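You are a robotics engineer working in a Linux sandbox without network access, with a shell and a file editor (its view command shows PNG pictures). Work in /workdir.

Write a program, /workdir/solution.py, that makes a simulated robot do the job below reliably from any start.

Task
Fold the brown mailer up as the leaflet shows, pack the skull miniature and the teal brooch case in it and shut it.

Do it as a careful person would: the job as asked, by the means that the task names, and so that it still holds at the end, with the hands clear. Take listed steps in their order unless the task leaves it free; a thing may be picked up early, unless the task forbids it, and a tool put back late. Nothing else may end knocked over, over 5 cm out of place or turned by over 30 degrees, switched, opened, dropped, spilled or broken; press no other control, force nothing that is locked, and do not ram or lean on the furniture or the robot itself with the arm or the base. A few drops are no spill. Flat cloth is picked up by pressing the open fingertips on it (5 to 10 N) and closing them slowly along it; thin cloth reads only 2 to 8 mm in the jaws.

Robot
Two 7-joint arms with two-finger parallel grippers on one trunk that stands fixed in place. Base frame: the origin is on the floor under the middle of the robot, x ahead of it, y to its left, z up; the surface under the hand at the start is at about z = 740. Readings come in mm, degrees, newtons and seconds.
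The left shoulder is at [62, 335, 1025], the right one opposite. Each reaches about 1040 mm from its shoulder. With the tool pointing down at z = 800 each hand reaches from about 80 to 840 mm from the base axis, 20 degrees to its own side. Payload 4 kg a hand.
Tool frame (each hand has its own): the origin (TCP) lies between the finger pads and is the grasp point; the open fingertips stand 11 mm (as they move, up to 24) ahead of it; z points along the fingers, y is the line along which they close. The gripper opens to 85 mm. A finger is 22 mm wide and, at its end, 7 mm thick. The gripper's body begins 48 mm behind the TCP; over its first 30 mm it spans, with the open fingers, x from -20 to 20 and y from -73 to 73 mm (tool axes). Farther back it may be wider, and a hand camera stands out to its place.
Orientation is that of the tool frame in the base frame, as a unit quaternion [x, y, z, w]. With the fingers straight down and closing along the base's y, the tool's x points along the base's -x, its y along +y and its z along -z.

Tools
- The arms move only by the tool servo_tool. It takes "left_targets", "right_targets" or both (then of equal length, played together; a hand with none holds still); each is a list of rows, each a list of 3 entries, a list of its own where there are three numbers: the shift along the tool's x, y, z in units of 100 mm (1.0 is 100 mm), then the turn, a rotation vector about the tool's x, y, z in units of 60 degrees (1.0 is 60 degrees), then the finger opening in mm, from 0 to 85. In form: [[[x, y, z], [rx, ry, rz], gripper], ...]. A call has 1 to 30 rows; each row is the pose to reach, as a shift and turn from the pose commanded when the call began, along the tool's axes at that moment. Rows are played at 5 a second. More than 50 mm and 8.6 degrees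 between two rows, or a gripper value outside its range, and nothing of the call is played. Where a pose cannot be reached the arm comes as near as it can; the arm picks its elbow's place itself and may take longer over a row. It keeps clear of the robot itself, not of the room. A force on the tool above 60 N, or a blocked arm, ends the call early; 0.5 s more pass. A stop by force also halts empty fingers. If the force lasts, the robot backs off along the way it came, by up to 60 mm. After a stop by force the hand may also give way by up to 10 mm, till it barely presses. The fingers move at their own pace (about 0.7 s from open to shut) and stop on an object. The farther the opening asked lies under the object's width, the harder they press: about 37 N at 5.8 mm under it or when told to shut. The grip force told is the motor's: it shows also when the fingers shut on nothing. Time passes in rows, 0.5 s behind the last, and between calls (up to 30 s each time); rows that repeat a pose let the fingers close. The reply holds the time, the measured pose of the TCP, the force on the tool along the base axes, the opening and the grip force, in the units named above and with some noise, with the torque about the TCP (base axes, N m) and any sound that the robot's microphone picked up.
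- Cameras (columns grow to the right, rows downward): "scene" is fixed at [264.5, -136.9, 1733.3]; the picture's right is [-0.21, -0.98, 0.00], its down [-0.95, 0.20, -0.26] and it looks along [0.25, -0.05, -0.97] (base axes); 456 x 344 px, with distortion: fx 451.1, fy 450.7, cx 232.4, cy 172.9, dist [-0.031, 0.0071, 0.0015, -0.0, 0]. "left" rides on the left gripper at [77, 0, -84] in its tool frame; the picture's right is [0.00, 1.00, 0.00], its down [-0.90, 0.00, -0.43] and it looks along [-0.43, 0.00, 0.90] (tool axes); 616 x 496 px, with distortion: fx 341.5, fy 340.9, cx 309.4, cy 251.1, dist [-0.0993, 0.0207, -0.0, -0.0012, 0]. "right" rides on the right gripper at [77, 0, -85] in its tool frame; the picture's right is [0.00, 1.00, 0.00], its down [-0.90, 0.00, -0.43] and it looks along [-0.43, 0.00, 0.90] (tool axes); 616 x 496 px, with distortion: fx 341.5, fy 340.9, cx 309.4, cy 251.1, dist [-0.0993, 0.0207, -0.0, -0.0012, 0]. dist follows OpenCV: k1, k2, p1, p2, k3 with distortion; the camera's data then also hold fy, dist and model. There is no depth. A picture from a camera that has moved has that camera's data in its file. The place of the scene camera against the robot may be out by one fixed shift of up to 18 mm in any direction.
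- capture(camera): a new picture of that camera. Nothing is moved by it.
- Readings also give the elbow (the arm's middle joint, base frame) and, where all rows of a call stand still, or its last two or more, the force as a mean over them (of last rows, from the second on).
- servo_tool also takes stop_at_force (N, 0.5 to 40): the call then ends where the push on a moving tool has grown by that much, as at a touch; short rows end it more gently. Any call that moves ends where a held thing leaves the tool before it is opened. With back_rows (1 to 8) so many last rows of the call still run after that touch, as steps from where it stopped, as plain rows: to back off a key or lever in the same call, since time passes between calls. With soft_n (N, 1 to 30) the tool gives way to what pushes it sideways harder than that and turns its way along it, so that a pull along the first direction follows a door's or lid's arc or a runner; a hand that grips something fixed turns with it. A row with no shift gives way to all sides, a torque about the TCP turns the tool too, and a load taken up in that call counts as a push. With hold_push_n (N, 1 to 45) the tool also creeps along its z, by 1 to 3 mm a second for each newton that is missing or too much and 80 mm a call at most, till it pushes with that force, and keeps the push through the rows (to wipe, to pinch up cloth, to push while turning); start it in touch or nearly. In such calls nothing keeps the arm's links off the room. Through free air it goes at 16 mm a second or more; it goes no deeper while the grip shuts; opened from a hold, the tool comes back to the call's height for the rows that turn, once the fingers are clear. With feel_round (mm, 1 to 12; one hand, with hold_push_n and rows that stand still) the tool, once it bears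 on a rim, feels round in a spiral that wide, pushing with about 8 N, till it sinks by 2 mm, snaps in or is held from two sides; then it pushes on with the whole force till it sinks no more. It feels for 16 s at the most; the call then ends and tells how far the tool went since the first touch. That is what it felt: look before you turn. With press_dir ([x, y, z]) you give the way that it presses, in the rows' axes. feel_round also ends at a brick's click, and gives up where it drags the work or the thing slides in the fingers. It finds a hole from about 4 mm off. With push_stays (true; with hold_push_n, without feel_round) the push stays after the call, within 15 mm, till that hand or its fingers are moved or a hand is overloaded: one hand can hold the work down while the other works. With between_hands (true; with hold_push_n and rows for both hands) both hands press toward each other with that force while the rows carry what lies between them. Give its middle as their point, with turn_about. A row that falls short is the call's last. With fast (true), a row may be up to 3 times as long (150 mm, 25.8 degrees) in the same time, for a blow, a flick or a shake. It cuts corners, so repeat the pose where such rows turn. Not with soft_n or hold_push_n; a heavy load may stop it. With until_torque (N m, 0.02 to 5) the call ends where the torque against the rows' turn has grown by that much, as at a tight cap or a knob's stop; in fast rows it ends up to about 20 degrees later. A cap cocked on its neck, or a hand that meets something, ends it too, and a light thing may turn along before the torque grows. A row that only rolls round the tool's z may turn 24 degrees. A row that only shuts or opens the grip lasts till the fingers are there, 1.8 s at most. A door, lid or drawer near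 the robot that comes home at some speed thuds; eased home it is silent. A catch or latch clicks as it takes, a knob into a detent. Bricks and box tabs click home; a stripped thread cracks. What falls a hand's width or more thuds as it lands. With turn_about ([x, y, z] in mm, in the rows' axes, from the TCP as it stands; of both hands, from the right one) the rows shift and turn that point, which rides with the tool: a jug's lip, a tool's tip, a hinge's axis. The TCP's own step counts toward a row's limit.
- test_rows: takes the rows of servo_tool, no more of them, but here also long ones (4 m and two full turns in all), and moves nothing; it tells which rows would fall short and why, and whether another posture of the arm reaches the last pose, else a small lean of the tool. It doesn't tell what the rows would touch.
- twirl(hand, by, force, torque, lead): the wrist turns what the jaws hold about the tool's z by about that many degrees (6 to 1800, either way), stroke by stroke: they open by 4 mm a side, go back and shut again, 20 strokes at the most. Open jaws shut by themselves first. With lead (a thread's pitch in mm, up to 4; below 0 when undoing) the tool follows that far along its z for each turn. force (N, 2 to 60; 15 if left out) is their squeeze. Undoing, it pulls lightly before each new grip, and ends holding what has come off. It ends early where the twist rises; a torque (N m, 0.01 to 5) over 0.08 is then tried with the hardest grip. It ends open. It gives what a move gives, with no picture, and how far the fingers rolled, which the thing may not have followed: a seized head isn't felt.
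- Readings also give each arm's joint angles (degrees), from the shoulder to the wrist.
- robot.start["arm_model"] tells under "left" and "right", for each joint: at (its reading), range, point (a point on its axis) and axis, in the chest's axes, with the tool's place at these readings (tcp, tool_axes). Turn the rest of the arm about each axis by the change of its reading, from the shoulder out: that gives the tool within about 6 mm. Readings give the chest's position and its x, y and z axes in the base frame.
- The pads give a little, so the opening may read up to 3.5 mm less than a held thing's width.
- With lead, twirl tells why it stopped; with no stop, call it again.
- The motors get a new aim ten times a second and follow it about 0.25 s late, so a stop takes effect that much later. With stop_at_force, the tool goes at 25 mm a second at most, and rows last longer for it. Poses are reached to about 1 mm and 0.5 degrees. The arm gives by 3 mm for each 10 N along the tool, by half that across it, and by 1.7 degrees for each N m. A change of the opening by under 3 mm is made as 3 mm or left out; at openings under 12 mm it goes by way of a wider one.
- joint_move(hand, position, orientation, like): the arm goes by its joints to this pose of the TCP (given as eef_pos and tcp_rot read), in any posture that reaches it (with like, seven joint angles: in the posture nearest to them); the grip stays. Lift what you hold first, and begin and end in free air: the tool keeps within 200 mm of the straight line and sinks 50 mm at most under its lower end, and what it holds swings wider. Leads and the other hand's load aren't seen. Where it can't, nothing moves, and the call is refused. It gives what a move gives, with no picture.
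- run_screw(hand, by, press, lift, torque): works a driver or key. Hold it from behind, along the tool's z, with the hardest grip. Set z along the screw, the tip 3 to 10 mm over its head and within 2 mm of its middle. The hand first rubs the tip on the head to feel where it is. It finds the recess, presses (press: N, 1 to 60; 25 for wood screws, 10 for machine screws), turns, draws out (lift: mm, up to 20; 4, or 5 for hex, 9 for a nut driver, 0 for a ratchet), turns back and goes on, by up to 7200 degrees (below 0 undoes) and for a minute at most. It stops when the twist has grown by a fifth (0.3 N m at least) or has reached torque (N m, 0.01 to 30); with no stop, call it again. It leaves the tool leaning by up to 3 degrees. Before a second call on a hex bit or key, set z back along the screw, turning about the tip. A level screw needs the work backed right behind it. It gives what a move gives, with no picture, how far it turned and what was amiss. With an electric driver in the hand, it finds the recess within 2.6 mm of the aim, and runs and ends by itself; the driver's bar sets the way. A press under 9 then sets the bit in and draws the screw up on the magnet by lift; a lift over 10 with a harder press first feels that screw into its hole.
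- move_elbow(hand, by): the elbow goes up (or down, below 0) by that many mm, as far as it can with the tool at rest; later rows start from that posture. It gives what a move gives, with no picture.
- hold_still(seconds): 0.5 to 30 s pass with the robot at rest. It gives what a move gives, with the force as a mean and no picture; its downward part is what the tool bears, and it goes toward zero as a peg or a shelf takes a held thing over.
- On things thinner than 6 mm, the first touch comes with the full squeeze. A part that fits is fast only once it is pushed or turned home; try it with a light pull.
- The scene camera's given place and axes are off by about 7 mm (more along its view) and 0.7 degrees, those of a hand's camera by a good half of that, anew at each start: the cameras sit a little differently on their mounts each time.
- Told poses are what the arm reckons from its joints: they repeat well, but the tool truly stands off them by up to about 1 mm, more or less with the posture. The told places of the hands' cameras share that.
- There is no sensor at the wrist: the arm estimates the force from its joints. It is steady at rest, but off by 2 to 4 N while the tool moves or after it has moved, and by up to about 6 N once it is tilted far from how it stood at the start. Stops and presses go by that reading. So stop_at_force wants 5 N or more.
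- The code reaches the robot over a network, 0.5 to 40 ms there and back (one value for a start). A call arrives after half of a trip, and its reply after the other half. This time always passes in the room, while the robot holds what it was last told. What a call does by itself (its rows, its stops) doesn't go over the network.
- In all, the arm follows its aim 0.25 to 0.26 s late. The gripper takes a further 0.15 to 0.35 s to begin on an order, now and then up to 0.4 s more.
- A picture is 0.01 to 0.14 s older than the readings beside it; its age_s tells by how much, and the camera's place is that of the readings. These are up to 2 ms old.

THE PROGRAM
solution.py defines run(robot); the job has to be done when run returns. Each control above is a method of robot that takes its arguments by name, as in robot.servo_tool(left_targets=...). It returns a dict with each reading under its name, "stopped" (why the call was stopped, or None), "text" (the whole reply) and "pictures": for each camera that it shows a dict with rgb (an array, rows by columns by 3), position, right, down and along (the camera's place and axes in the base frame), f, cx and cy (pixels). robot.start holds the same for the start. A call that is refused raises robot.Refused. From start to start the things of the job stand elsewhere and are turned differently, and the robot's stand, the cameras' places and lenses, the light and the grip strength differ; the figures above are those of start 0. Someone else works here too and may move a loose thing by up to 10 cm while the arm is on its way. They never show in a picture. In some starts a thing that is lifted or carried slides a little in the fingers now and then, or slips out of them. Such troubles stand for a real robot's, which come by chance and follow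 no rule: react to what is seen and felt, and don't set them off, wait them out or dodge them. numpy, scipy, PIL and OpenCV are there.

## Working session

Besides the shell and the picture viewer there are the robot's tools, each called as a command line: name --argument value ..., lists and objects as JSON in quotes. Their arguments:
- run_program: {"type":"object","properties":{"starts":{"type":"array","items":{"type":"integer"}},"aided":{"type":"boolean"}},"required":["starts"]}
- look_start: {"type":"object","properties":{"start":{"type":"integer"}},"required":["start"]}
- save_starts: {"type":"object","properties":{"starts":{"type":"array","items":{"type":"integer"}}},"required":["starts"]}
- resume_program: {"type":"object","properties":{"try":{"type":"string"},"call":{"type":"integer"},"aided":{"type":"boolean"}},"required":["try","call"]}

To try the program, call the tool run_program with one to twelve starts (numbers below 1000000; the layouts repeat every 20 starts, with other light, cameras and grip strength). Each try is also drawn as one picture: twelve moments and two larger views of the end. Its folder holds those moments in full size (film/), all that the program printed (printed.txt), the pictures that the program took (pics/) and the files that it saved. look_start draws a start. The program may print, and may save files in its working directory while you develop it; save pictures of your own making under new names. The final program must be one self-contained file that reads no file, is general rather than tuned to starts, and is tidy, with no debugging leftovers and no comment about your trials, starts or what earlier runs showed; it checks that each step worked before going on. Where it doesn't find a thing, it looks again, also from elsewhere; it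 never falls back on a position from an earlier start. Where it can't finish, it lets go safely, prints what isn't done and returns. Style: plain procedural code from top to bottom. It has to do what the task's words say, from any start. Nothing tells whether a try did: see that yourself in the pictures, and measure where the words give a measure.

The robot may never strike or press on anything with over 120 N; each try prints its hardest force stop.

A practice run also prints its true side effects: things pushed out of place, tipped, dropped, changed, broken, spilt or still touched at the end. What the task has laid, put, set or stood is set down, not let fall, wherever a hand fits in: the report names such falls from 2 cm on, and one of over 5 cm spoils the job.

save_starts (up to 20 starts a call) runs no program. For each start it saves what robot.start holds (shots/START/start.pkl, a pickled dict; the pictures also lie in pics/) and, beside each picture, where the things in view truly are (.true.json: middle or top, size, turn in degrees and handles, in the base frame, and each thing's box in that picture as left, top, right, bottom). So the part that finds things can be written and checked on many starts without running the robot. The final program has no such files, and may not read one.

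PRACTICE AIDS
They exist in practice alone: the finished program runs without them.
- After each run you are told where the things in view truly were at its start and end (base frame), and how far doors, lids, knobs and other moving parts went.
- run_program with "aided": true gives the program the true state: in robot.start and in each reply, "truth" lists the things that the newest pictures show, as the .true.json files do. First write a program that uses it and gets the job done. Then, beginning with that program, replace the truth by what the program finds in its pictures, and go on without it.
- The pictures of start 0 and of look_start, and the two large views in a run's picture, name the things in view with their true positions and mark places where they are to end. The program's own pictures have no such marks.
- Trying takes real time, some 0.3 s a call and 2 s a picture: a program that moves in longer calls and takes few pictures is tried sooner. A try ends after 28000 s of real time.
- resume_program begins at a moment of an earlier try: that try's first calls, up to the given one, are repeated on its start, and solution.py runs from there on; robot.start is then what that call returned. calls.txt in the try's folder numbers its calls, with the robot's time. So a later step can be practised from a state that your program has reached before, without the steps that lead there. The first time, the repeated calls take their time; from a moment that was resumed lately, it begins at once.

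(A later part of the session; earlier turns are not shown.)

run_program --starts '[0,1,2,3,4,5,7,8,10,11]' --aided true

```text
start 0: the program ran to its end; ended at 359 s after 201 calls; force stops 0; side effects: skull miniature was dropped, not set down; skull miniature was let fall 35 cm into its place; picture: runs/049_start0/film.png
truly, at the start (base frame, mm): brown mailer middle [529.0, -17.0, 741.0], turned -72.0 degrees; skull miniature middle [589.0, -281.0, 748.0], turned -102.0 degrees; brown mailer inside top [533.0, -16.0, 743.0], turned -72.0 degrees; teal brooch case middle [492.0, -378.0, 748.0], turned -57.0 degrees; brown mailer left front ear middle [422.0, 56.0, 741.0], turned to -0.0 degrees (shut 90.0, open 0.0); brown mailer left outer wall middle [494.0, 90.0, 741.0], turned to -0.0 degrees (shut 90.0, open 0.0); brown mailer left wall top middle [484.0, 121.0, 741.0], turned to -0.0 degrees (shut 90.0, open 0.0); brown mailer front wall middle [453.0, -42.0, 741.0], turned to 0.0 degrees (shut 90.0, open 0.0); brown mailer left inner wall middle [475.0, 151.0, 741.0], turned to -0.0 degrees (shut 90.0, open 0.0); brown mailer left back ear middle [573.0, 105.0, 741.0], turned to 0.0 degrees (shut 90.0, open 0.0); brown mailer back wall middle [606.0, 8.0, 741.0], turned to -0.0 degrees (shut 90.0, open 0.0); leaflet middle [758.0, -356.0, 873.0], turned -90.0 degrees; brown mailer right front ear middle [486.0, -139.0, 741.0], turned to -0.0 degrees (shut 90.0, open 0.0); brown mailer right outer wall middle [564.0, -124.0, 741.0], turned to -0.0 degrees (shut 90.0, open 0.0); brown mailer left lid wing middle [652.0, 121.0, 741.0], turned to 0.0 degrees (shut 90.0, open 0.0); brown mailer lid middle [681.0, 32.0, 741.0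], turned to -0.0 degrees (shut 90.0, open 0.0)
truly, at the end (base frame, mm): brown mailer middle [529.0, -17.0, 742.0], turned -72.0 degrees; skull miniature middle [610.0, -138.0, 752.0], turned -34.0 degrees; brown mailer inside top [533.0, -16.0, 743.0], turned -72.0 degrees; teal brooch case middle [492.0, -378.0, 748.0], turned -57.0 degrees; brown mailer left inner wall middle [475.0, 151.0, 742.0], turned to -0.0 degrees (shut 90.0, open 0.0); brown mailer left wall top middle [485.0, 121.0, 742.0], turned to -0.0 degrees (shut 90.0, open 0.0); brown mailer left outer wall middle [494.0, 90.0, 742.0], turned to 0.0 degrees (shut 90.0, open 0.0); brown mailer right inner wall middle [583.0, -185.0, 742.0], turned to 0.1 degrees (shut 90.0, open 0.0); press platen middle [598.0, 305.0, 761.0], turned 0.0 degrees; brown mailer left back ear middle [573.0, 105.0, 742.0], turned to 0.0 degrees (shut 90.0, open 0.0); brown mailer right front ear middle [485.0, -139.0, 742.0], turned to -0.0 degrees (shut 90.0, open 0.0); brown mailer right wall top middle [574.0, -155.0, 741.0], turned to 0.0 degrees (shut 90.0, open 0.0); brown mailer left front ear middle [422.0, 56.0, 742.0], turned to 0.0 degrees (shut 90.0, open 0.0); leaflet middle [758.0, -357.0, 873.0], turned -90.0 degrees; brown mailer right outer wall middle [564.0, -124.0, 742.0], turned to -0.0 degrees (shut 90.0, open 0.0); brown mailer left lid wing middle [652.0, 121.0, 742.0], turned to 0.0 degrees (shut 90.0, open 0.0)
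truly, parts that move: brown mailer left front ear turns from 90 (shut) to 0 (open) degrees: -0 at the start, -0 to -0 on the way, 0 at the end; brown mailer left outer wall turns from 90 (shut) to 0 (open) degrees: -0 at the start, -0 to -0 on the way, 0 at the end; brown mailer left wall top turns from 90 (shut) to 0 (open) degrees: -0 at the start, -0 to -0 on the way, -0 at the end; brown mailer front wall turns from 90 (shut) to 0 (open) degrees: 0 at the start, 0 to 0 on the way, -0 at the end; brown mailer left inner wall turns from 90 (shut) to 0 (open) degrees: -0 at the start, -0 to -0 on the way, -0 at the end; brown mailer left back ear turns from 90 (shut) to 0 (open) degrees: 0 at the start, 0 to 0 on the way, 0 at the end; brown mailer back wall turns from 90 (shut) to 0 (open) degrees: -0 at the start, -0 to -0 on the way, 0 at the end; brown mailer right front ear turns from 90 (shut) to 0 (open) degrees: -0 at the start, -0 to -0 on the way, -0 at the end
Trouble: it found no way there; nothing moved
Trouble: the items are in the way
Not done: make room for the mailer, fold the back wall, fold the front wall, draw the mailer from the edge, fold the left ears, fold the right ears, stand the back wall upright, lock the right side, lock the left side, pack the teal brooch case, pack the skull miniature, bend the flaps of the lid, shut the lid.

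start 1: the program ran to its end; ended at 590 s after 315 calls; force stops 0; side effects: none; picture: runs/049_start1/film.png
truly, at the start (base frame, mm): brown mailer middle [624.0, -6.0, 741.0], turned -90.0 degrees; skull miniature middle [575.0, -276.0, 748.0], turned 144.0 degrees; brown mailer inside top [628.0, -6.0, 743.0], turned -90.0 degrees; teal brooch case middle [537.0, -388.0, 748.0], turned -15.0 degrees; brown mailer left front ear middle [546.0, 97.0, 741.0], turned to -0.0 degrees (shut 90.0, open 0.0); brown mailer front wall middle [544.0, -6.0, 741.0], turned to 0.0 degrees (shut 90.0, open 0.0); brown mailer left outer wall middle [625.0, 106.0, 741.0], turned to -0.0 degrees (shut 90.0, open 0.0); brown mailer left wall top middle [626.0, 139.0, 741.0], turned to -0.0 degrees (shut 90.0, open 0.0); brown mailer left inner wall middle [626.0, 170.0, 741.0], turned to -0.0 degrees (shut 90.0, open 0.0); leaflet middle [788.0, -354.0, 873.0], turned -88.0 degrees; brown mailer right front ear middle [544.0, -108.0, 741.0], turned to -0.0 degrees (shut 90.0, open 0.0); brown mailer left back ear middle [704.0, 95.0, 741.0], turned to 0.0 degrees (shut 90.0, open 0.0); brown mailer back wall middle [705.0, -7.0, 741.0], turned to -0.0 degrees (shut 90.0, open 0.0); brown mailer right outer wall middle [623.0, -119.0, 741.0], turned to -0.0 degrees (shut 90.0, open 0.0); brown mailer right wall top middle [623.0, -151.0, 741.0], turned to -0.0 degrees (shut 90.0, open 0.0); brown mailer right back ear middle [703.0, -109.0, 741.0], turned to 0.0 degrees (shut 90.0, open 0.0)
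truly, at the end (base frame, mm): brown mailer middle [624.0, -6.0, 741.0], turned -90.0 degrees; skull miniature middle [575.0, -276.0, 748.0], turned 144.0 degrees; brown mailer inside top [628.0, -6.0, 743.0], turned -90.0 degrees; teal brooch case middle [537.0, -388.0, 748.0], turned -15.0 degrees; brown mailer left front ear middle [546.0, 97.0, 741.0], turned to -0.0 degrees (shut 90.0, open 0.0); brown mailer right inner wall middle [623.0, -183.0, 741.0], turned to -0.0 degrees (shut 90.0, open 0.0); press platen middle [598.0, 305.0, 761.0], turned 0.0 degrees; brown mailer left inner wall middle [626.0, 170.0, 741.0], turned to -0.0 degrees (shut 90.0, open 0.0); brown mailer right wall top middle [623.0, -151.0, 741.0], turned to -0.0 degrees (shut 90.0, open 0.0); brown mailer right front ear middle [544.0, -108.0, 741.0], turned to -0.0 degrees (shut 90.0, open 0.0); brown mailer left wall top middle [626.0, 139.0, 741.0], turned to -0.0 degrees (shut 90.0, open 0.0); brown mailer left outer wall middle [625.0, 106.0, 741.0], turned to -0.0 degrees (shut 90.0, open 0.0); leaflet middle [788.0, -354.0, 873.0], turned -88.0 degrees; brown mailer right outer wall middle [623.0, -119.0, 741.0], turned to -0.0 degrees (shut 90.0, open 0.0); brown mailer front wall middle [544.0, -6.0, 741.0], turned to 0.0 degrees (shut 90.0, open 0.0); brown mailer right back ear middle [703.0, -109.0, 741.0], turned to 0.0 degrees (shut 90.0, open 0.0)
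truly, parts that move: brown mailer left front ear turns from 90 (shut) to 0 (open) degrees: -0 at the start, -0 to -0 on the way, -0 at the end; brown mailer front wall turns from 90 (shut) to 0 (open) degrees: 0 at the start, 0 to 0 on the way, 0 at the end; brown mailer left outer wall turns from 90 (shut) to 0 (open) degrees: -0 at the start, -0 to -0 on the way, -0 at the end; brown mailer left wall top turns from 90 (shut) to 0 (open) degrees: -0 at the start, -0 to -0 on the way, -0 at the end; brown mailer left inner wall turns from 90 (shut) to 0 (open) degrees: -0 at the start, -0 to -0 on the way, -0 at the end; brown mailer right front ear turns from 90 (shut) to 0 (open) degrees: -0 at the start, -0 to -0 on the way, -0 at the end; brown mailer left back ear turns from 90 (shut) to 0 (open) degrees: 0 at the start, 0 to 0 on the way, 0 at the end; brown mailer back wall turns from 90 (shut) to 0 (open) degrees: -0 at the start, -0 to -0 on the way, -0 at the end
Trouble: the items are in the way
Trouble: the items are in the way
Not done: make room for the mailer, fold the back wall, fold the front wall, draw the mailer from the edge, fold the left ears, fold the right ears, stand the back wall upright, lock the right side, lock the left side, pack the teal brooch case, pack the skull miniature, bend the flaps of the lid, shut the lid.

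start 2: the program ran to its end; ended at 633 s after 314 calls; force stops 0; side effects: none; picture: runs/049_start2/film.png
truly, at the start (base frame, mm): brown mailer middle [530.0, 126.0, 741.0], turned -93.0 degrees; skull miniature middle [478.0, -167.0, 748.0], turned -86.0 degrees; brown mailer inside top [534.0, 126.0, 743.0], turned -93.0 degrees; teal brooch case middle [535.0, -252.0, 748.0], turned -50.0 degrees; brown mailer left outer wall middle [537.0, 238.0, 741.0], turned to -0.0 degrees (shut 90.0, open 0.0); brown mailer left front ear middle [457.0, 233.0, 741.0], turned to -0.0 degrees (shut 90.0, open 0.0); brown mailer front wall middle [450.0, 131.0, 741.0], turned to 0.0 degrees (shut 90.0, open 0.0); brown mailer left wall top middle [539.0, 271.0, 741.0], turned to -0.0 degrees (shut 90.0, open 0.0); brown mailer left back ear middle [615.0, 224.0, 741.0], turned to 0.0 degrees (shut 90.0, open 0.0); brown mailer back wall middle [611.0, 121.0, 741.0], turned to -0.0 degrees (shut 90.0, open 0.0); brown mailer left inner wall middle [541.0, 302.0, 741.0], turned to -0.0 degrees (shut 90.0, open 0.0); brown mailer right front ear middle [445.0, 28.0, 741.0], turned to -0.0 degrees (shut 90.0, open 0.0); brown mailer right outer wall middle [524.0, 14.0, 741.0], turned to -0.0 degrees (shut 90.0, open 0.0); brown mailer right back ear middle [603.0, 19.0, 741.0], turned to 0.0 degrees (shut 90.0, open 0.0); brown mailer left lid wing middle [695.0, 209.0, 741.0], turned to 0.0 degrees (shut 90.0, open 0.0); brown mailer lid middle [689.0, 117.0, 741.0], turned to -0.0 degrees (shut 90.0, open 0.0)
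truly, at the end (base frame, mm): brown mailer middle [530.0, 126.0, 741.0], turned -93.0 degrees; skull miniature middle [478.0, -167.0, 748.0], turned -86.0 degrees; brown mailer inside top [534.0, 126.0, 743.0], turned -93.0 degrees; teal brooch case middle [535.0, -252.0, 748.0], turned -50.0 degrees; brown mailer left front ear middle [457.0, 233.0, 741.0], turned to -0.0 degrees (shut 90.0, open 0.0); brown mailer left wall top middle [539.0, 271.0, 741.0], turned to -0.0 degrees (shut 90.0, open 0.0); brown mailer left outer wall middle [537.0, 238.0, 741.0], turned to -0.0 degrees (shut 90.0, open 0.0); brown mailer left inner wall middle [541.0, 302.0, 741.0], turned to -0.0 degrees (shut 90.0, open 0.0); brown mailer front wall middle [450.0, 131.0, 741.0], turned to 0.0 degrees (shut 90.0, open 0.0); brown mailer left back ear middle [615.0, 224.0, 741.0], turned to 0.0 degrees (shut 90.0, open 0.0); press platen middle [598.0, 405.0, 761.0], turned 0.0 degrees; brown mailer right inner wall middle [520.0, -50.0, 741.0], turned to -0.0 degrees (shut 90.0, open 0.0); brown mailer back wall middle [611.0, 121.0, 741.0], turned to -0.0 degrees (shut 90.0, open 0.0); brown mailer right front ear middle [445.0, 28.0, 741.0], turned to -0.0 degrees (shut 90.0, open 0.0); brown mailer right wall top middle [522.0, -19.0, 741.0], turned to -0.0 degrees (shut 90.0, open 0.0); leaflet middle [783.0, -247.0, 873.0], turned -90.0 degrees
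truly, parts that move: brown mailer left outer wall turns from 90 (shut) to 0 (open) degrees: -0 at the start, -0 to -0 on the way, -0 at the end; brown mailer left front ear turns from 90 (shut) to 0 (open) degrees: -0 at the start, -0 to -0 on the way, -0 at the end; brown mailer front wall turns from 90 (shut) to 0 (open) degrees: 0 at the start, 0 to 0 on the way, 0 at the end; brown mailer left wall top turns from 90 (shut) to 0 (open) degrees: -0 at the start, -0 to -0 on the way, -0 at the end; brown mailer left back ear turns from 90 (shut) to 0 (open) degrees: 0 at the start, 0 to 0 on the way, 0 at the end; brown mailer back wall turns from 90 (shut) to 0 (open) degrees: -0 at the start, -0 to -0 on the way, -0 at the end; brown mailer left inner wall turns from 90 (shut) to 0 (open) degrees: -0 at the start, -0 to -0 on the way, -0 at the end; brown mailer right front ear turns from 90 (shut) to 0 (open) degrees: -0 at the start, -0 to -0 on the way, -0 at the end
Trouble: the items are in the way
Trouble: the items are in the way
Not done: make room for the mailer, fold the back wall, fold the front wall, draw the mailer from the edge, fold the left ears, fold the right ears, stand the back wall upright, lock the right side, lock the left side, pack the teal brooch case, pack the skull miniature, bend the flaps of the lid, shut the lid.

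start 3: the program ran to its end; ended at 99 s after 58 calls; force stops 0; side effects: none; picture: runs/049_start3/film.png
truly, at the start (base frame, mm): brown mailer middle [565.0, 19.0, 741.0], turned -81.0 degrees; skull miniature middle [563.0, -308.0, 748.0], turned -136.0 degrees; brown mailer inside top [569.0, 20.0, 743.0], turned -81.0 degrees; teal brooch case middle [471.0, -172.0, 748.0], turned 39.0 degrees; brown mailer left outer wall middle [548.0, 131.0, 741.0], turned to -0.0 degrees (shut 90.0, open 0.0); brown mailer left wall top middle [543.0, 163.0, 741.0], turned to -0.0 degrees (shut 90.0, open 0.0); brown mailer left front ear middle [471.0, 108.0, 741.0], turned to -0.0 degrees (shut 90.0, open 0.0); brown mailer left inner wall middle [538.0, 194.0, 741.0], turned to -0.0 degrees (shut 90.0, open 0.0); brown mailer left back ear middle [627.0, 133.0, 741.0], turned to 0.0 degrees (shut 90.0, open 0.0); brown mailer front wall middle [486.0, 7.0, 741.0], turned to 0.0 degrees (shut 90.0, open 0.0); brown mailer back wall middle [645.0, 32.0, 741.0], turned to -0.0 degrees (shut 90.0, open 0.0); press platen middle [598.0, 305.0, 761.0], turned 0.0 degrees; brown mailer left lid wing middle [709.0, 136.0, 741.0], turned to 0.0 degrees (shut 90.0, open 0.0); brown mailer lid middle [723.0, 44.0, 741.0], turned to -0.0 degrees (shut 90.0, open 0.0); brown mailer right front ear middle [503.0, -94.0, 741.0], turned to -0.0 degrees (shut 90.0, open 0.0); brown mailer right outer wall middle [582.0, -92.0, 741.0], turned to -0.0 degrees (shut 90.0, open 0.0)
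truly, at the end (base frame, mm): brown mailer middle [565.0, 19.0, 741.0], turned -81.0 degrees; skull miniature middle [563.0, -308.0, 748.0], turned -136.0 degrees; brown mailer inside top [569.0, 20.0, 743.0], turned -81.0 degrees; teal brooch case middle [491.0, -396.0, 748.0], turned -1.0 degrees; brown mailer left inner wall middle [538.0, 194.0, 741.0], turned to -0.0 degrees (shut 90.0, open 0.0); brown mailer left wall top middle [543.0, 163.0, 741.0], turned to -0.0 degrees (shut 90.0, open 0.0); brown mailer left front ear middle [471.0, 108.0, 741.0], turned to -0.0 degrees (shut 90.0, open 0.0); brown mailer left outer wall middle [548.0, 131.0, 741.0], turned to -0.0 degrees (shut 90.0, open 0.0); leaflet middle [740.0, -367.0, 873.0], turned -90.0 degrees; press platen middle [598.0, 305.0, 761.0], turned 0.0 degrees; brown mailer left back ear middle [627.0, 133.0, 741.0], turned to 0.0 degrees (shut 90.0, open 0.0); brown mailer front wall middle [486.0, 7.0, 741.0], turned to 0.0 degrees (shut 90.0, open 0.0); brown mailer right inner wall middle [592.0, -155.0, 741.0], turned to -0.0 degrees (shut 90.0, open 0.0); brown mailer right wall top middle [587.0, -124.0, 741.0], turned to -0.0 degrees (shut 90.0, open 0.0); brown mailer right front ear middle [503.0, -94.0, 741.0], turned to -0.0 degrees (shut 90.0, open 0.0); brown mailer right outer wall middle [582.0, -92.0, 741.0], turned to -0.0 degrees (shut 90.0, open 0.0)
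truly, parts that move: brown mailer left outer wall turns from 90 (shut) to 0 (open) degrees: -0 at the start, -0 to -0 on the way, -0 at the end; brown mailer left wall top turns from 90 (shut) to 0 (open) degrees: -0 at the start, -0 to -0 on the way, -0 at the end; brown mailer left front ear turns from 90 (shut) to 0 (open) degrees: -0 at the start, -0 to -0 on the way, -0 at the end; brown mailer left inner wall turns from 90 (shut) to 0 (open) degrees: -0 at the start, -0 to -0 on the way, -0 at the end; brown mailer left back ear turns from 90 (shut) to 0 (open) degrees: 0 at the start, 0 to 0 on the way, 0 at the end; brown mailer front wall turns from 90 (shut) to 0 (open) degrees: 0 at the start, 0 to 0 on the way, 0 at the end; brown mailer back wall turns from 90 (shut) to 0 (open) degrees: -0 at the start, -0 to -0 on the way, -0 at the end; brown mailer left lid wing turns from 90 (shut) to 0 (open) degrees: 0 at the start, 0 to 0 on the way, 0 at the end

start 4: the program ran to its end; ended at 591 s after 322 calls; force stops 0; side effects: none; picture: runs/049_start4/film.png
truly, at the start (base frame, mm): brown mailer middle [514.0, 47.0, 741.0], turned -98.0 degrees; skull miniature middle [503.0, -239.0, 748.0], turned 139.0 degrees; brown mailer inside top [518.0, 47.0, 743.0], turned -98.0 degrees; teal brooch case middle [616.0, -188.0, 748.0], turned -43.0 degrees; brown mailer left outer wall middle [529.0, 159.0, 741.0], turned to -0.0 degrees (shut 90.0, open 0.0); brown mailer left back ear middle [606.0, 138.0, 741.0], turned to 0.0 degrees (shut 90.0, open 0.0); brown mailer left wall top middle [534.0, 191.0, 741.0], turned to -0.0 degrees (shut 90.0, open 0.0); brown mailer back wall middle [594.0, 36.0, 741.0], turned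 to -0.0 degrees (shut 90.0, open 0.0); brown mailer left front ear middle [450.0, 159.0, 741.0], turned to -0.0 degrees (shut 90.0, open 0.0); brown mailer front wall middle [435.0, 58.0, 741.0], turned to 0.0 degrees (shut 90.0, open 0.0); brown mailer left inner wall middle [538.0, 222.0, 741.0], turned to -0.0 degrees (shut 90.0, open 0.0); leaflet middle [788.0, -297.0, 873.0], turned -90.0 degrees; brown mailer left lid wing middle [685.0, 118.0, 741.0], turned to 0.0 degrees (shut 90.0, open 0.0); brown mailer lid middle [672.0, 25.0, 741.0], turned to -0.0 degrees (shut 90.0, open 0.0); brown mailer right inner wall middle [490.0, -128.0, 741.0], turned to -0.0 degrees (shut 90.0, open 0.0); brown mailer right outer wall middle [499.0, -64.0, 741.0], turned to -0.0 degrees (shut 90.0, open 0.0)
truly, at the end (base frame, mm): brown mailer middle [514.0, 47.0, 741.0], turned -98.0 degrees; skull miniature middle [503.0, -239.0, 748.0], turned 139.0 degrees; brown mailer inside top [518.0, 47.0, 743.0], turned -98.0 degrees; teal brooch case middle [585.0, -320.0, 748.0], turned 0.0 degrees; brown mailer right inner wall middle [490.0, -128.0, 741.0], turned to -0.0 degrees (shut 90.0, open 0.0); brown mailer left front ear middle [450.0, 159.0, 741.0], turned to -0.0 degrees (shut 90.0, open 0.0); brown mailer left inner wall middle [538.0, 222.0, 741.0], turned to -0.0 degrees (shut 90.0, open 0.0); brown mailer left wall top middle [534.0, 191.0, 741.0], turned to -0.0 degrees (shut 90.0, open 0.0); brown mailer right wall top middle [494.0, -96.0, 741.0], turned to -0.0 degrees (shut 90.0, open 0.0); brown mailer left outer wall middle [529.0, 159.0, 741.0], turned to -0.0 degrees (shut 90.0, open 0.0); brown mailer right outer wall middle [499.0, -64.0, 741.0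], turned to -0.0 degrees (shut 90.0, open 0.0); press platen middle [598.0, 355.0, 761.0], turned 0.0 degrees; brown mailer right back ear middle [578.0, -65.0, 741.0], turned to 0.0 degrees (shut 90.0, open 0.0); brown mailer front wall middle [435.0, 58.0, 741.0], turned to 0.0 degrees (shut 90.0, open 0.0); brown mailer right front ear middle [422.0, -44.0, 741.0], turned to -0.0 degrees (shut 90.0, open 0.0); brown mailer left back ear middle [606.0, 138.0, 741.0], turned to 0.0 degrees (shut 90.0, open 0.0)
truly, parts that move: brown mailer left outer wall turns from 90 (shut) to 0 (open) degrees: -0 at the start, -0 to -0 on the way, -0 at the end; brown mailer left back ear turns from 90 (shut) to 0 (open) degrees: 0 at the start, 0 to 0 on the way, 0 at the end; brown mailer left wall top turns from 90 (shut) to 0 (open) degrees: -0 at the start, -0 to -0 on the way, -0 at the end; brown mailer back wall turns from 90 (shut) to 0 (open) degrees: -0 at the start, -0 to -0 on the way, -0 at the end; brown mailer left front ear turns from 90 (shut) to 0 (open) degrees: -0 at the start, -0 to -0 on the way, -0 at the end; brown mailer front wall turns from 90 (shut) to 0 (open) degrees: 0 at the start, 0 to 0 on the way, 0 at the end; brown mailer left inner wall turns from 90 (shut) to 0 (open) degrees: -0 at the start, -0 to -0 on the way, -0 at the end; brown mailer left lid wing turns from 90 (shut) to 0 (open) degrees: 0 at the start, 0 to 0 on the way, 0 at the end
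Trouble: the items are in the way
Trouble: the items are in the way
Not done: make room for the mailer, fold the back wall, fold the front wall, draw the mailer from the edge, fold the left ears, fold the right ears, stand the back wall upright, lock the right side, lock the left side, pack the teal brooch case, pack the skull miniature, bend the flaps of the lid, shut the lid.

start 5: the program ran to its end; ended at 164 s after 111 calls; force stops 0; side effects: skull miniature was dropped, not set down; skull miniature was let fall 9 cm into its place; picture: runs/049_start5/film.png
truly, at the start (base frame, mm): brown mailer middle [527.0, 42.0, 741.0], turned -57.0 degrees; skull miniature middle [568.0, -224.0, 748.0], turned -106.0 degrees; brown mailer inside top [531.0, 45.0, 743.0], turned -57.0 degrees; teal brooch case middle [479.0, -192.0, 748.0], turned 63.0 degrees; brown mailer left back ear middle [538.0, 171.0, 741.0], turned to 0.0 degrees (shut 90.0, open 0.0); brown mailer left outer wall middle [466.0, 137.0, 741.0], turned to -0.0 degrees (shut 90.0, open 0.0); brown mailer back wall middle [595.0, 87.0, 741.0], turned to -0.0 degrees (shut 90.0, open 0.0); brown mailer left wall top middle [448.0, 164.0, 741.0], turned to -0.0 degrees (shut 90.0, open 0.0); brown mailer left lid wing middle [610.0, 208.0, 741.0], turned to 0.0 degrees (shut 90.0, open 0.0); brown mailer left inner wall middle [431.0, 190.0, 741.0], turned to -0.0 degrees (shut 90.0, open 0.0); brown mailer left front ear middle [405.0, 85.0, 741.0], turned to -0.0 degrees (shut 90.0, open 0.0); brown mailer lid middle [661.0, 130.0, 741.0], turned to -0.0 degrees (shut 90.0, open 0.0); brown mailer front wall middle [460.0, -1.0, 741.0], turned to 0.0 degrees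 (shut 90.0, open 0.0); brown mailer right back ear middle [650.0, 0.0, 741.0], turned to 0.0 degrees (shut 90.0, open 0.0); brown mailer right outer wall middle [589.0, -52.0, 741.0], turned to -0.0 degrees (shut 90.0, open 0.0); brown mailer right lid wing middle [712.0, 52.0, 741.0], turned to 0.0 degrees (shut 90.0, open 0.0)
truly, at the end (base frame, mm): brown mailer middle [527.0, 42.0, 741.0], turned -57.0 degrees; skull miniature middle [515.0, -267.0, 757.0], turned 80.0 degrees; brown mailer inside top [531.0, 45.0, 743.0], turned -57.0 degrees; teal brooch case middle [487.0, -312.0, 748.0], turned 1.0 degrees; brown mailer right front ear middle [517.0, -87.0, 741.0], turned to -0.0 degrees (shut 90.0, open 0.0); brown mailer left back ear middle [538.0, 171.0, 741.0], turned to 0.0 degrees (shut 90.0, open 0.0); press platen middle [598.0, 355.0, 761.0], turned 0.0 degrees; brown mailer left inner wall middle [431.0, 190.0, 741.0], turned to -0.0 degrees (shut 90.0, open 0.0); brown mailer front wall middle [460.0, -1.0, 741.0], turned to 0.0 degrees (shut 90.0, open 0.0); brown mailer left lid wing middle [610.0, 208.0, 741.0], turned to 0.0 degrees (shut 90.0, open 0.0); brown mailer left wall top middle [448.0, 164.0, 741.0], turned to -0.0 degrees (shut 90.0, open 0.0); brown mailer left outer wall middle [466.0, 137.0, 741.0], turned to -0.0 degrees (shut 90.0, open 0.0); brown mailer right outer wall middle [589.0, -52.0, 741.0], turned to -0.0 degrees (shut 90.0, open 0.0); brown mailer right wall top middle [607.0, -79.0, 741.0], turned to -0.0 degrees (shut 90.0, open 0.0); brown mailer right inner wall middle [624.0, -105.0, 741.0], turned to -0.0 degrees (shut 90.0, open 0.0); brown mailer back wall middle [595.0, 87.0, 741.0], turned to -0.0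 degrees (shut 90.0, open 0.0)
truly, parts that move: brown mailer left back ear turns from 90 (shut) to 0 (open) degrees: 0 at the start, 0 to 0 on the way, 0 at the end; brown mailer left outer wall turns from 90 (shut) to 0 (open) degrees: -0 at the start, -0 to -0 on the way, -0 at the end; brown mailer back wall turns from 90 (shut) to 0 (open) degrees: -0 at the start, -0 to -0 on the way, -0 at the end; brown mailer left wall top turns from 90 (shut) to 0 (open) degrees: -0 at the start, -0 to -0 on the way, -0 at the end; brown mailer left lid wing turns from 90 (shut) to 0 (open) degrees: 0 at the start, 0 to 0 on the way, 0 at the end; brown mailer left inner wall turns from 90 (shut) to 0 (open) degrees: -0 at the start, -0 to -0 on the way, -0 at the end; brown mailer left front ear turns from 90 (shut) to 0 (open) degrees: -0 at the start, -0 to -0 on the way, -0 at the end; brown mailer lid turns from 90 (shut) to 0 (open) degrees: -0 at the start, -0 to -0 on the way, -0 at the end
Trouble: not found: the skull miniature
Trouble: not found: the skull miniature
Not done: make room for the mailer, fold the back wall, fold the front wall, draw the mailer from the edge, fold the left ears, fold the right ears, stand the back wall upright, lock the right side, lock the left side, pack the teal brooch case, pack the skull miniature, bend the flaps of the lid, shut the lid.

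start 7: the program ran to its end; ended at 549 s after 314 calls; force stops 0; side effects: none; picture: runs/049_start7/film.png
truly, at the start (base frame, mm): brown mailer middle [597.0, 99.0, 741.0], turned -94.0 degrees; skull miniature middle [571.0, -261.0, 748.0], turned 143.0 degrees; brown mailer inside top [601.0, 99.0, 743.0], turned -94.0 degrees; teal brooch case middle [553.0, -165.0, 748.0], turned 123.0 degrees; brown mailer left front ear middle [525.0, 207.0, 741.0], turned to -0.0 degrees (shut 90.0, open 0.0); brown mailer front wall middle [517.0, 105.0, 741.0], turned to 0.0 degrees (shut 90.0, open 0.0); brown mailer left outer wall middle [604.0, 211.0, 741.0], turned to -0.0 degrees (shut 90.0, open 0.0); brown mailer left wall top middle [607.0, 244.0, 741.0], turned to -0.0 degrees (shut 90.0, open 0.0); brown mailer left inner wall middle [609.0, 275.0, 741.0], turned to -0.0 degrees (shut 90.0, open 0.0); brown mailer left back ear middle [683.0, 196.0, 741.0], turned to 0.0 degrees (shut 90.0, open 0.0); brown mailer right front ear middle [511.0, 2.0, 741.0], turned to -0.0 degrees (shut 90.0, open 0.0); brown mailer back wall middle [677.0, 94.0, 741.0], turned to -0.0 degrees (shut 90.0, open 0.0); brown mailer right outer wall middle [589.0, -13.0, 741.0], turned to -0.0 degrees (shut 90.0, open 0.0); press platen middle [598.0, 405.0, 761.0], turned 0.0 degrees; leaflet middle [771.0, -253.0, 873.0], turned -97.0 degrees; brown mailer right wall top middle [587.0, -45.0, 741.0], turned to -0.0 degrees (shut 90.0, open 0.0)
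truly, at the end (base frame, mm): brown mailer middle [597.0, 99.0, 741.0], turned -94.0 degrees; skull miniature middle [571.0, -261.0, 748.0], turned 143.0 degrees; brown mailer inside top [601.0, 99.0, 743.0], turned -94.0 degrees; teal brooch case middle [553.0, -165.0, 748.0], turned 123.0 degrees; brown mailer left front ear middle [525.0, 207.0, 741.0], turned to -0.0 degrees (shut 90.0, open 0.0); brown mailer right inner wall middle [584.0, -77.0, 741.0], turned to -0.0 degrees (shut 90.0, open 0.0); brown mailer right wall top middle [587.0, -45.0, 741.0], turned to -0.0 degrees (shut 90.0, open 0.0); brown mailer right front ear middle [511.0, 2.0, 741.0], turned to -0.0 degrees (shut 90.0, open 0.0); brown mailer left wall top middle [607.0, 244.0, 741.0], turned to -0.0 degrees (shut 90.0, open 0.0); brown mailer left inner wall middle [609.0, 275.0, 741.0], turned to -0.0 degrees (shut 90.0, open 0.0); brown mailer left outer wall middle [604.0, 211.0, 741.0], turned to -0.0 degrees (shut 90.0, open 0.0); brown mailer right outer wall middle [589.0, -13.0, 741.0], turned to -0.0 degrees (shut 90.0, open 0.0); brown mailer front wall middle [517.0, 105.0, 741.0], turned to 0.0 degrees (shut 90.0, open 0.0); leaflet middle [771.0, -253.0, 873.0], turned -97.0 degrees; press platen middle [598.0, 405.0, 761.0], turned 0.0 degrees; brown mailer right back ear middle [668.0, -8.0, 741.0], turned to 0.0 degrees (shut 90.0, open 0.0)
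truly, parts that move: brown mailer left front ear turns from 90 (shut) to 0 (open) degrees: -0 at the start, -0 to -0 on the way, -0 at the end; brown mailer front wall turns from 90 (shut) to 0 (open) degrees: 0 at the start, 0 to 0 on the way, 0 at the end; brown mailer left outer wall turns from 90 (shut) to 0 (open) degrees: -0 at the start, -0 to -0 on the way, -0 at the end; brown mailer left wall top turns from 90 (shut) to 0 (open) degrees: -0 at the start, -0 to -0 on the way, -0 at the end; brown mailer left inner wall turns from 90 (shut) to 0 (open) degrees: -0 at the start, -0 to -0 on the way, -0 at the end; brown mailer left back ear turns from 90 (shut) to 0 (open) degrees: 0 at the start, 0 to 0 on the way, 0 at the end; brown mailer right front ear turns from 90 (shut) to 0 (open) degrees: -0 at the start, -0 to -0 on the way, -0 at the end; brown mailer back wall turns from 90 (shut) to 0 (open) degrees: -0 at the start, -0 to -0 on the way, -0 at the end
Trouble: the items are in the way
Trouble: the items are in the way
Not done: make room for the mailer, fold the back wall, fold the front wall, draw the mailer from the edge, fold the left ears, fold the right ears, stand the back wall upright, lock the right side, lock the left side, pack the teal brooch case, pack the skull miniature, bend the flaps of the lid, shut the lid.

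start 8: the program ran to its end; ended at 562 s after 312 calls; force stops 0; side effects: none; picture: runs/049_start8/film.png
truly, at the start (base frame, mm): brown mailer middle [519.0, 53.0, 741.0], turned -72.0 degrees; skull miniature middle [582.0, -351.0, 748.0], turned -111.0 degrees; brown mailer inside top [523.0, 54.0, 743.0], turned -72.0 degrees; teal brooch case middle [615.0, -234.0, 748.0], turned -103.0 degrees; brown mailer left front ear middle [412.0, 126.0, 741.0], turned to -0.0 degrees (shut 90.0, open 0.0); brown mailer left outer wall middle [484.0, 160.0, 741.0], turned to -0.0 degrees (shut 90.0, open 0.0); brown mailer left wall top middle [474.0, 191.0, 741.0], turned to -0.0 degrees (shut 90.0, open 0.0); brown mailer front wall middle [443.0, 28.0, 741.0], turned to 0.0 degrees (shut 90.0, open 0.0); brown mailer left inner wall middle [464.0, 221.0, 741.0], turned to -0.0 degrees (shut 90.0, open 0.0); brown mailer left back ear middle [562.0, 175.0, 741.0], turned to 0.0 degrees (shut 90.0, open 0.0); brown mailer back wall middle [596.0, 78.0, 741.0], turned to -0.0 degrees (shut 90.0, open 0.0); brown mailer right front ear middle [476.0, -69.0, 741.0], turned to -0.0 degrees (shut 90.0, open 0.0); brown mailer right outer wall middle [554.0, -54.0, 741.0], turned to -0.0 degrees (shut 90.0, open 0.0); brown mailer left lid wing middle [642.0, 191.0, 741.0], turned to 0.0 degrees (shut 90.0, open 0.0); brown mailer right inner wall middle [574.0, -115.0, 741.0], turned to -0.0 degrees (shut 90.0, open 0.0); brown mailer right back ear middle [626.0, -20.0, 741.0], turned to 0.0 degrees (shut 90.0, open 0.0)
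truly, at the end (base frame, mm): brown mailer middle [519.0, 53.0, 741.0], turned -72.0 degrees; skull miniature middle [582.0, -351.0, 748.0], turned -111.0 degrees; brown mailer inside top [523.0, 54.0, 743.0], turned -72.0 degrees; teal brooch case middle [615.0, -234.0, 748.0], turned -103.0 degrees; brown mailer left inner wall middle [464.0, 221.0, 741.0], turned to -0.0 degrees (shut 90.0, open 0.0); brown mailer left wall top middle [474.0, 191.0, 741.0], turned to -0.0 degrees (shut 90.0, open 0.0); brown mailer left outer wall middle [484.0, 160.0, 741.0], turned to -0.0 degrees (shut 90.0, open 0.0); brown mailer right inner wall middle [574.0, -115.0, 741.0], turned to -0.0 degrees (shut 90.0, open 0.0); brown mailer left back ear middle [562.0, 175.0, 741.0], turned to 0.0 degrees (shut 90.0, open 0.0); press platen middle [598.0, 355.0, 761.0], turned 0.0 degrees; brown mailer right wall top middle [564.0, -85.0, 741.0], turned to -0.0 degrees (shut 90.0, open 0.0); brown mailer right front ear middle [476.0, -69.0, 741.0], turned to -0.0 degrees (shut 90.0, open 0.0); brown mailer left front ear middle [412.0, 126.0, 741.0], turned to -0.0 degrees (shut 90.0, open 0.0); brown mailer right outer wall middle [554.0, -54.0, 741.0], turned to -0.0 degrees (shut 90.0, open 0.0); brown mailer left lid wing middle [642.0, 191.0, 741.0], turned to 0.0 degrees (shut 90.0, open 0.0); leaflet middle [779.0, -307.0, 873.0], turned -93.0 degrees
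truly, parts that move: brown mailer left front ear turns from 90 (shut) to 0 (open) degrees: -0 at the start, -0 to -0 on the way, -0 at the end; brown mailer left outer wall turns from 90 (shut) to 0 (open) degrees: -0 at the start, -0 to -0 on the way, -0 at the end; brown mailer left wall top turns from 90 (shut) to 0 (open) degrees: -0 at the start, -0 to -0 on the way, -0 at the end; brown mailer front wall turns from 90 (shut) to 0 (open) degrees: 0 at the start, 0 to 0 on the way, 0 at the end; brown mailer left inner wall turns from 90 (shut) to 0 (open) degrees: -0 at the start, -0 to -0 on the way, -0 at the end; brown mailer left back ear turns from 90 (shut) to 0 (open) degrees: 0 at the start, 0 to 0 on the way, 0 at the end; brown mailer back wall turns from 90 (shut) to 0 (open) degrees: -0 at the start, -0 to -0 on the way, -0 at the end; brown mailer right front ear turns from 90 (shut) to 0 (open) degrees: -0 at the start, -0 to -0 on the way, -0 at the end
Trouble: the items are in the way
Trouble: the items are in the way
Not done: make room for the mailer, fold the back wall, fold the front wall, draw the mailer from the edge, fold the left ears, fold the right ears, stand the back wall upright, lock the right side, lock the left side, pack the teal brooch case, pack the skull miniature, bend the flaps of the lid, shut the lid.

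start 10: the program ran to its end; ended at 324 s after 182 calls; force stops 0; side effects: none; picture: runs/049_start10/film.png
truly, at the start (base frame, mm): brown mailer middle [625.0, 102.0, 741.0], turned -50.0 degrees; skull miniature middle [593.0, -342.0, 748.0], turned 26.0 degrees; brown mailer inside top [628.0, 105.0, 743.0], turned -50.0 degrees; teal brooch case middle [493.0, -152.0, 748.0], turned -137.0 degrees; brown mailer left front ear middle [499.0, 131.0, 741.0], turned to -0.0 degrees (shut 90.0, open 0.0); brown mailer left outer wall middle [553.0, 189.0, 741.0], turned to -0.0 degrees (shut 90.0, open 0.0); brown mailer left wall top middle [533.0, 214.0, 741.0], turned to -0.0 degrees (shut 90.0, open 0.0); brown mailer left inner wall middle [513.0, 238.0, 741.0], turned to -0.0 degrees (shut 90.0, open 0.0); brown mailer left back ear middle [621.0, 231.0, 741.0], turned to 0.0 degrees (shut 90.0, open 0.0); brown mailer front wall middle [563.0, 51.0, 741.0], turned to 0.0 degrees (shut 90.0, open 0.0); brown mailer back wall middle [687.0, 154.0, 741.0], turned to -0.0 degrees (shut 90.0, open 0.0); press platen middle [598.0, 355.0, 761.0], turned 0.0 degrees; brown mailer left lid wing middle [689.0, 276.0, 741.0], turned to 0.0 degrees (shut 90.0, open 0.0); brown mailer right front ear middle [630.0, -27.0, 741.0], turned to -0.0 degrees (shut 90.0, open 0.0); brown mailer lid middle [748.0, 204.0, 741.0], turned to -0.0 degrees (shut 90.0, open 0.0); brown mailer right outer wall middle [697.0, 15.0, 741.0], turned to -0.0 degrees (shut 90.0, open 0.0)
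truly, at the end (base frame, mm): brown mailer middle [625.0, 102.0, 741.0], turned -50.0 degrees; skull miniature middle [593.0, -342.0, 748.0], turned 26.0 degrees; brown mailer inside top [628.0, 105.0, 743.0], turned -50.0 degrees; teal brooch case middle [489.0, -292.0, 748.0], turned -180.0 degrees; brown mailer left wall top middle [533.0, 214.0, 741.0], turned to -0.0 degrees (shut 90.0, open 0.0); brown mailer left outer wall middle [553.0, 189.0, 741.0], turned to -0.0 degrees (shut 90.0, open 0.0); brown mailer left inner wall middle [513.0, 238.0, 741.0], turned to -0.0 degrees (shut 90.0, open 0.0); brown mailer left back ear middle [621.0, 231.0, 741.0], turned to 0.0 degrees (shut 90.0, open 0.0); brown mailer left front ear middle [499.0, 131.0, 741.0], turned to -0.0 degrees (shut 90.0, open 0.0); press platen middle [598.0, 355.0, 761.0], turned 0.0 degrees; brown mailer left lid wing middle [689.0, 276.0, 741.0], turned to 0.0 degrees (shut 90.0, open 0.0); brown mailer back wall middle [687.0, 154.0, 741.0], turned to -0.0 degrees (shut 90.0, open 0.0); brown mailer front wall middle [563.0, 51.0, 741.0], turned to 0.0 degrees (shut 90.0, open 0.0); brown mailer lid middle [748.0, 204.0, 741.0], turned to -0.0 degrees (shut 90.0, open 0.0); leaflet middle [802.0, -330.0, 873.0], turned -90.0 degrees; brown mailer right back ear middle [751.0, 74.0, 741.0], turned to 0.0 degrees (shut 90.0, open 0.0)
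truly, parts that move: brown mailer left front ear turns from 90 (shut) to 0 (open) degrees: -0 at the start, -0 to -0 on the way, -0 at the end; brown mailer left outer wall turns from 90 (shut) to 0 (open) degrees: -0 at the start, -0 to -0 on the way, -0 at the end; brown mailer left wall top turns from 90 (shut) to 0 (open) degrees: -0 at the start, -0 to -0 on the way, -0 at the end; brown mailer left inner wall turns from 90 (shut) to 0 (open) degrees: -0 at the start, -0 to -0 on the way, -0 at the end; brown mailer left back ear turns from 90 (shut) to 0 (open) degrees: 0 at the start, 0 to 0 on the way, 0 at the end; brown mailer front wall turns from 90 (shut) to 0 (open) degrees: 0 at the start, 0 to 0 on the way, 0 at the end; brown mailer back wall turns from 90 (shut) to 0 (open) degrees: -0 at the start, -0 to -0 on the way, -0 at the end; brown mailer left lid wing turns from 90 (shut) to 0 (open) degrees: 0 at the start, 0 to 0 on the way, 0 at the end
Trouble: the items are in the way

start 11: the program ran to its end; ended at 98 s after 58 calls; force stops 0; side effects: none; picture: runs/049_start11/film.png
truly, at the start (base frame, mm): brown mailer middle [534.0, 82.0, 741.0], turned -112.0 degrees; skull miniature middle [486.0, -250.0, 748.0], turned -107.0 degrees; brown mailer inside top [538.0, 81.0, 743.0], turned -112.0 degrees; teal brooch case middle [557.0, -138.0, 748.0], turned 98.0 degrees; brown mailer left front ear middle [499.0, 207.0, 741.0], turned to -0.0 degrees (shut 90.0, open 0.0); brown mailer left outer wall middle [576.0, 187.0, 741.0], turned to -0.0 degrees (shut 90.0, open 0.0); brown mailer left wall top middle [588.0, 217.0, 741.0], turned to -0.0 degrees (shut 90.0, open 0.0); brown mailer left inner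 wall middle [600.0, 246.0, 741.0], turned to -0.0 degrees (shut 90.0, open 0.0); brown mailer front wall middle [460.0, 112.0, 741.0], turned to 0.0 degrees (shut 90.0, open 0.0); press platen middle [598.0, 355.0, 761.0], turned 0.0 degrees; brown mailer left back ear middle [646.0, 148.0, 741.0], turned to 0.0 degrees (shut 90.0, open 0.0); brown mailer back wall middle [609.0, 52.0, 741.0], turned to -0.0 degrees (shut 90.0, open 0.0); brown mailer right front ear middle [423.0, 16.0, 741.0], turned to -0.0 degrees (shut 90.0, open 0.0); brown mailer right outer wall middle [492.0, -22.0, 741.0], turned to -0.0 degrees (shut 90.0, open 0.0); brown mailer left lid wing middle [717.0, 109.0, 741.0], turned to 0.0 degrees (shut 90.0, open 0.0); brown mailer right inner wall middle [469.0, -82.0, 741.0], turned to -0.0 degrees (shut 90.0, open 0.0)
truly, at the end (base frame, mm): brown mailer middle [534.0, 82.0, 741.0], turned -112.0 degrees; skull miniature middle [486.0, -250.0, 748.0], turned -107.0 degrees; brown mailer inside top [538.0, 81.0, 743.0], turned -112.0 degrees; teal brooch case middle [585.0, -316.0, 748.0], turned 90.0 degrees; brown mailer left front ear middle [499.0, 207.0, 741.0], turned to -0.0 degrees (shut 90.0, open 0.0); brown mailer front wall middle [460.0, 112.0, 741.0], turned to 0.0 degrees (shut 90.0, open 0.0); brown mailer left outer wall middle [576.0, 187.0, 741.0], turned to -0.0 degrees (shut 90.0, open 0.0); brown mailer left wall top middle [588.0, 217.0, 741.0], turned to -0.0 degrees (shut 90.0, open 0.0); brown mailer left inner wall middle [600.0, 246.0, 741.0], turned to -0.0 degrees (shut 90.0, open 0.0); leaflet middle [781.0, -304.0, 873.0], turned -87.0 degrees; press platen middle [598.0, 355.0, 761.0], turned 0.0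 degrees; brown mailer right front ear middle [423.0, 16.0, 741.0], turned to -0.0 degrees (shut 90.0, open 0.0); brown mailer left back ear middle [646.0, 148.0, 741.0], turned to 0.0 degrees (shut 90.0, open 0.0); brown mailer back wall middle [609.0, 52.0, 741.0], turned to -0.0 degrees (shut 90.0, open 0.0); brown mailer right inner wall middle [469.0, -82.0, 741.0], turned to -0.0 degrees (shut 90.0, open 0.0); brown mailer right outer wall middle [492.0, -22.0, 741.0], turned to -0.0 degrees (shut 90.0, open 0.0)
truly, parts that move: brown mailer left front ear turns from 90 (shut) to 0 (open) degrees: -0 at the start, -0 to -0 on the way, -0 at the end; brown mailer left outer wall turns from 90 (shut) to 0 (open) degrees: -0 at the start, -0 to -0 on the way, -0 at the end; brown mailer left wall top turns from 90 (shut) to 0 (open) degrees: -0 at the start, -0 to -0 on the way, -0 at the end; brown mailer left inner wall turns from 90 (shut) to 0 (open) degrees: -0 at the start, -0 to -0 on the way, -0 at the end; brown mailer front wall turns from 90 (shut) to 0 (open) degrees: 0 at the start, 0 to 0 on the way, 0 at the end; brown mailer left back ear turns from 90 (shut) to 0 (open) degrees: 0 at the start, 0 to 0 on the way, 0 at the end; brown mailer back wall turns from 90 (shut) to 0 (open) degrees: -0 at the start, -0 to -0 on the way, -0 at the end; brown mailer right front ear turns from 90 (shut) to 0 (open) degrees: -0 at the start, -0 to -0 on the way, -0 at the end
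```

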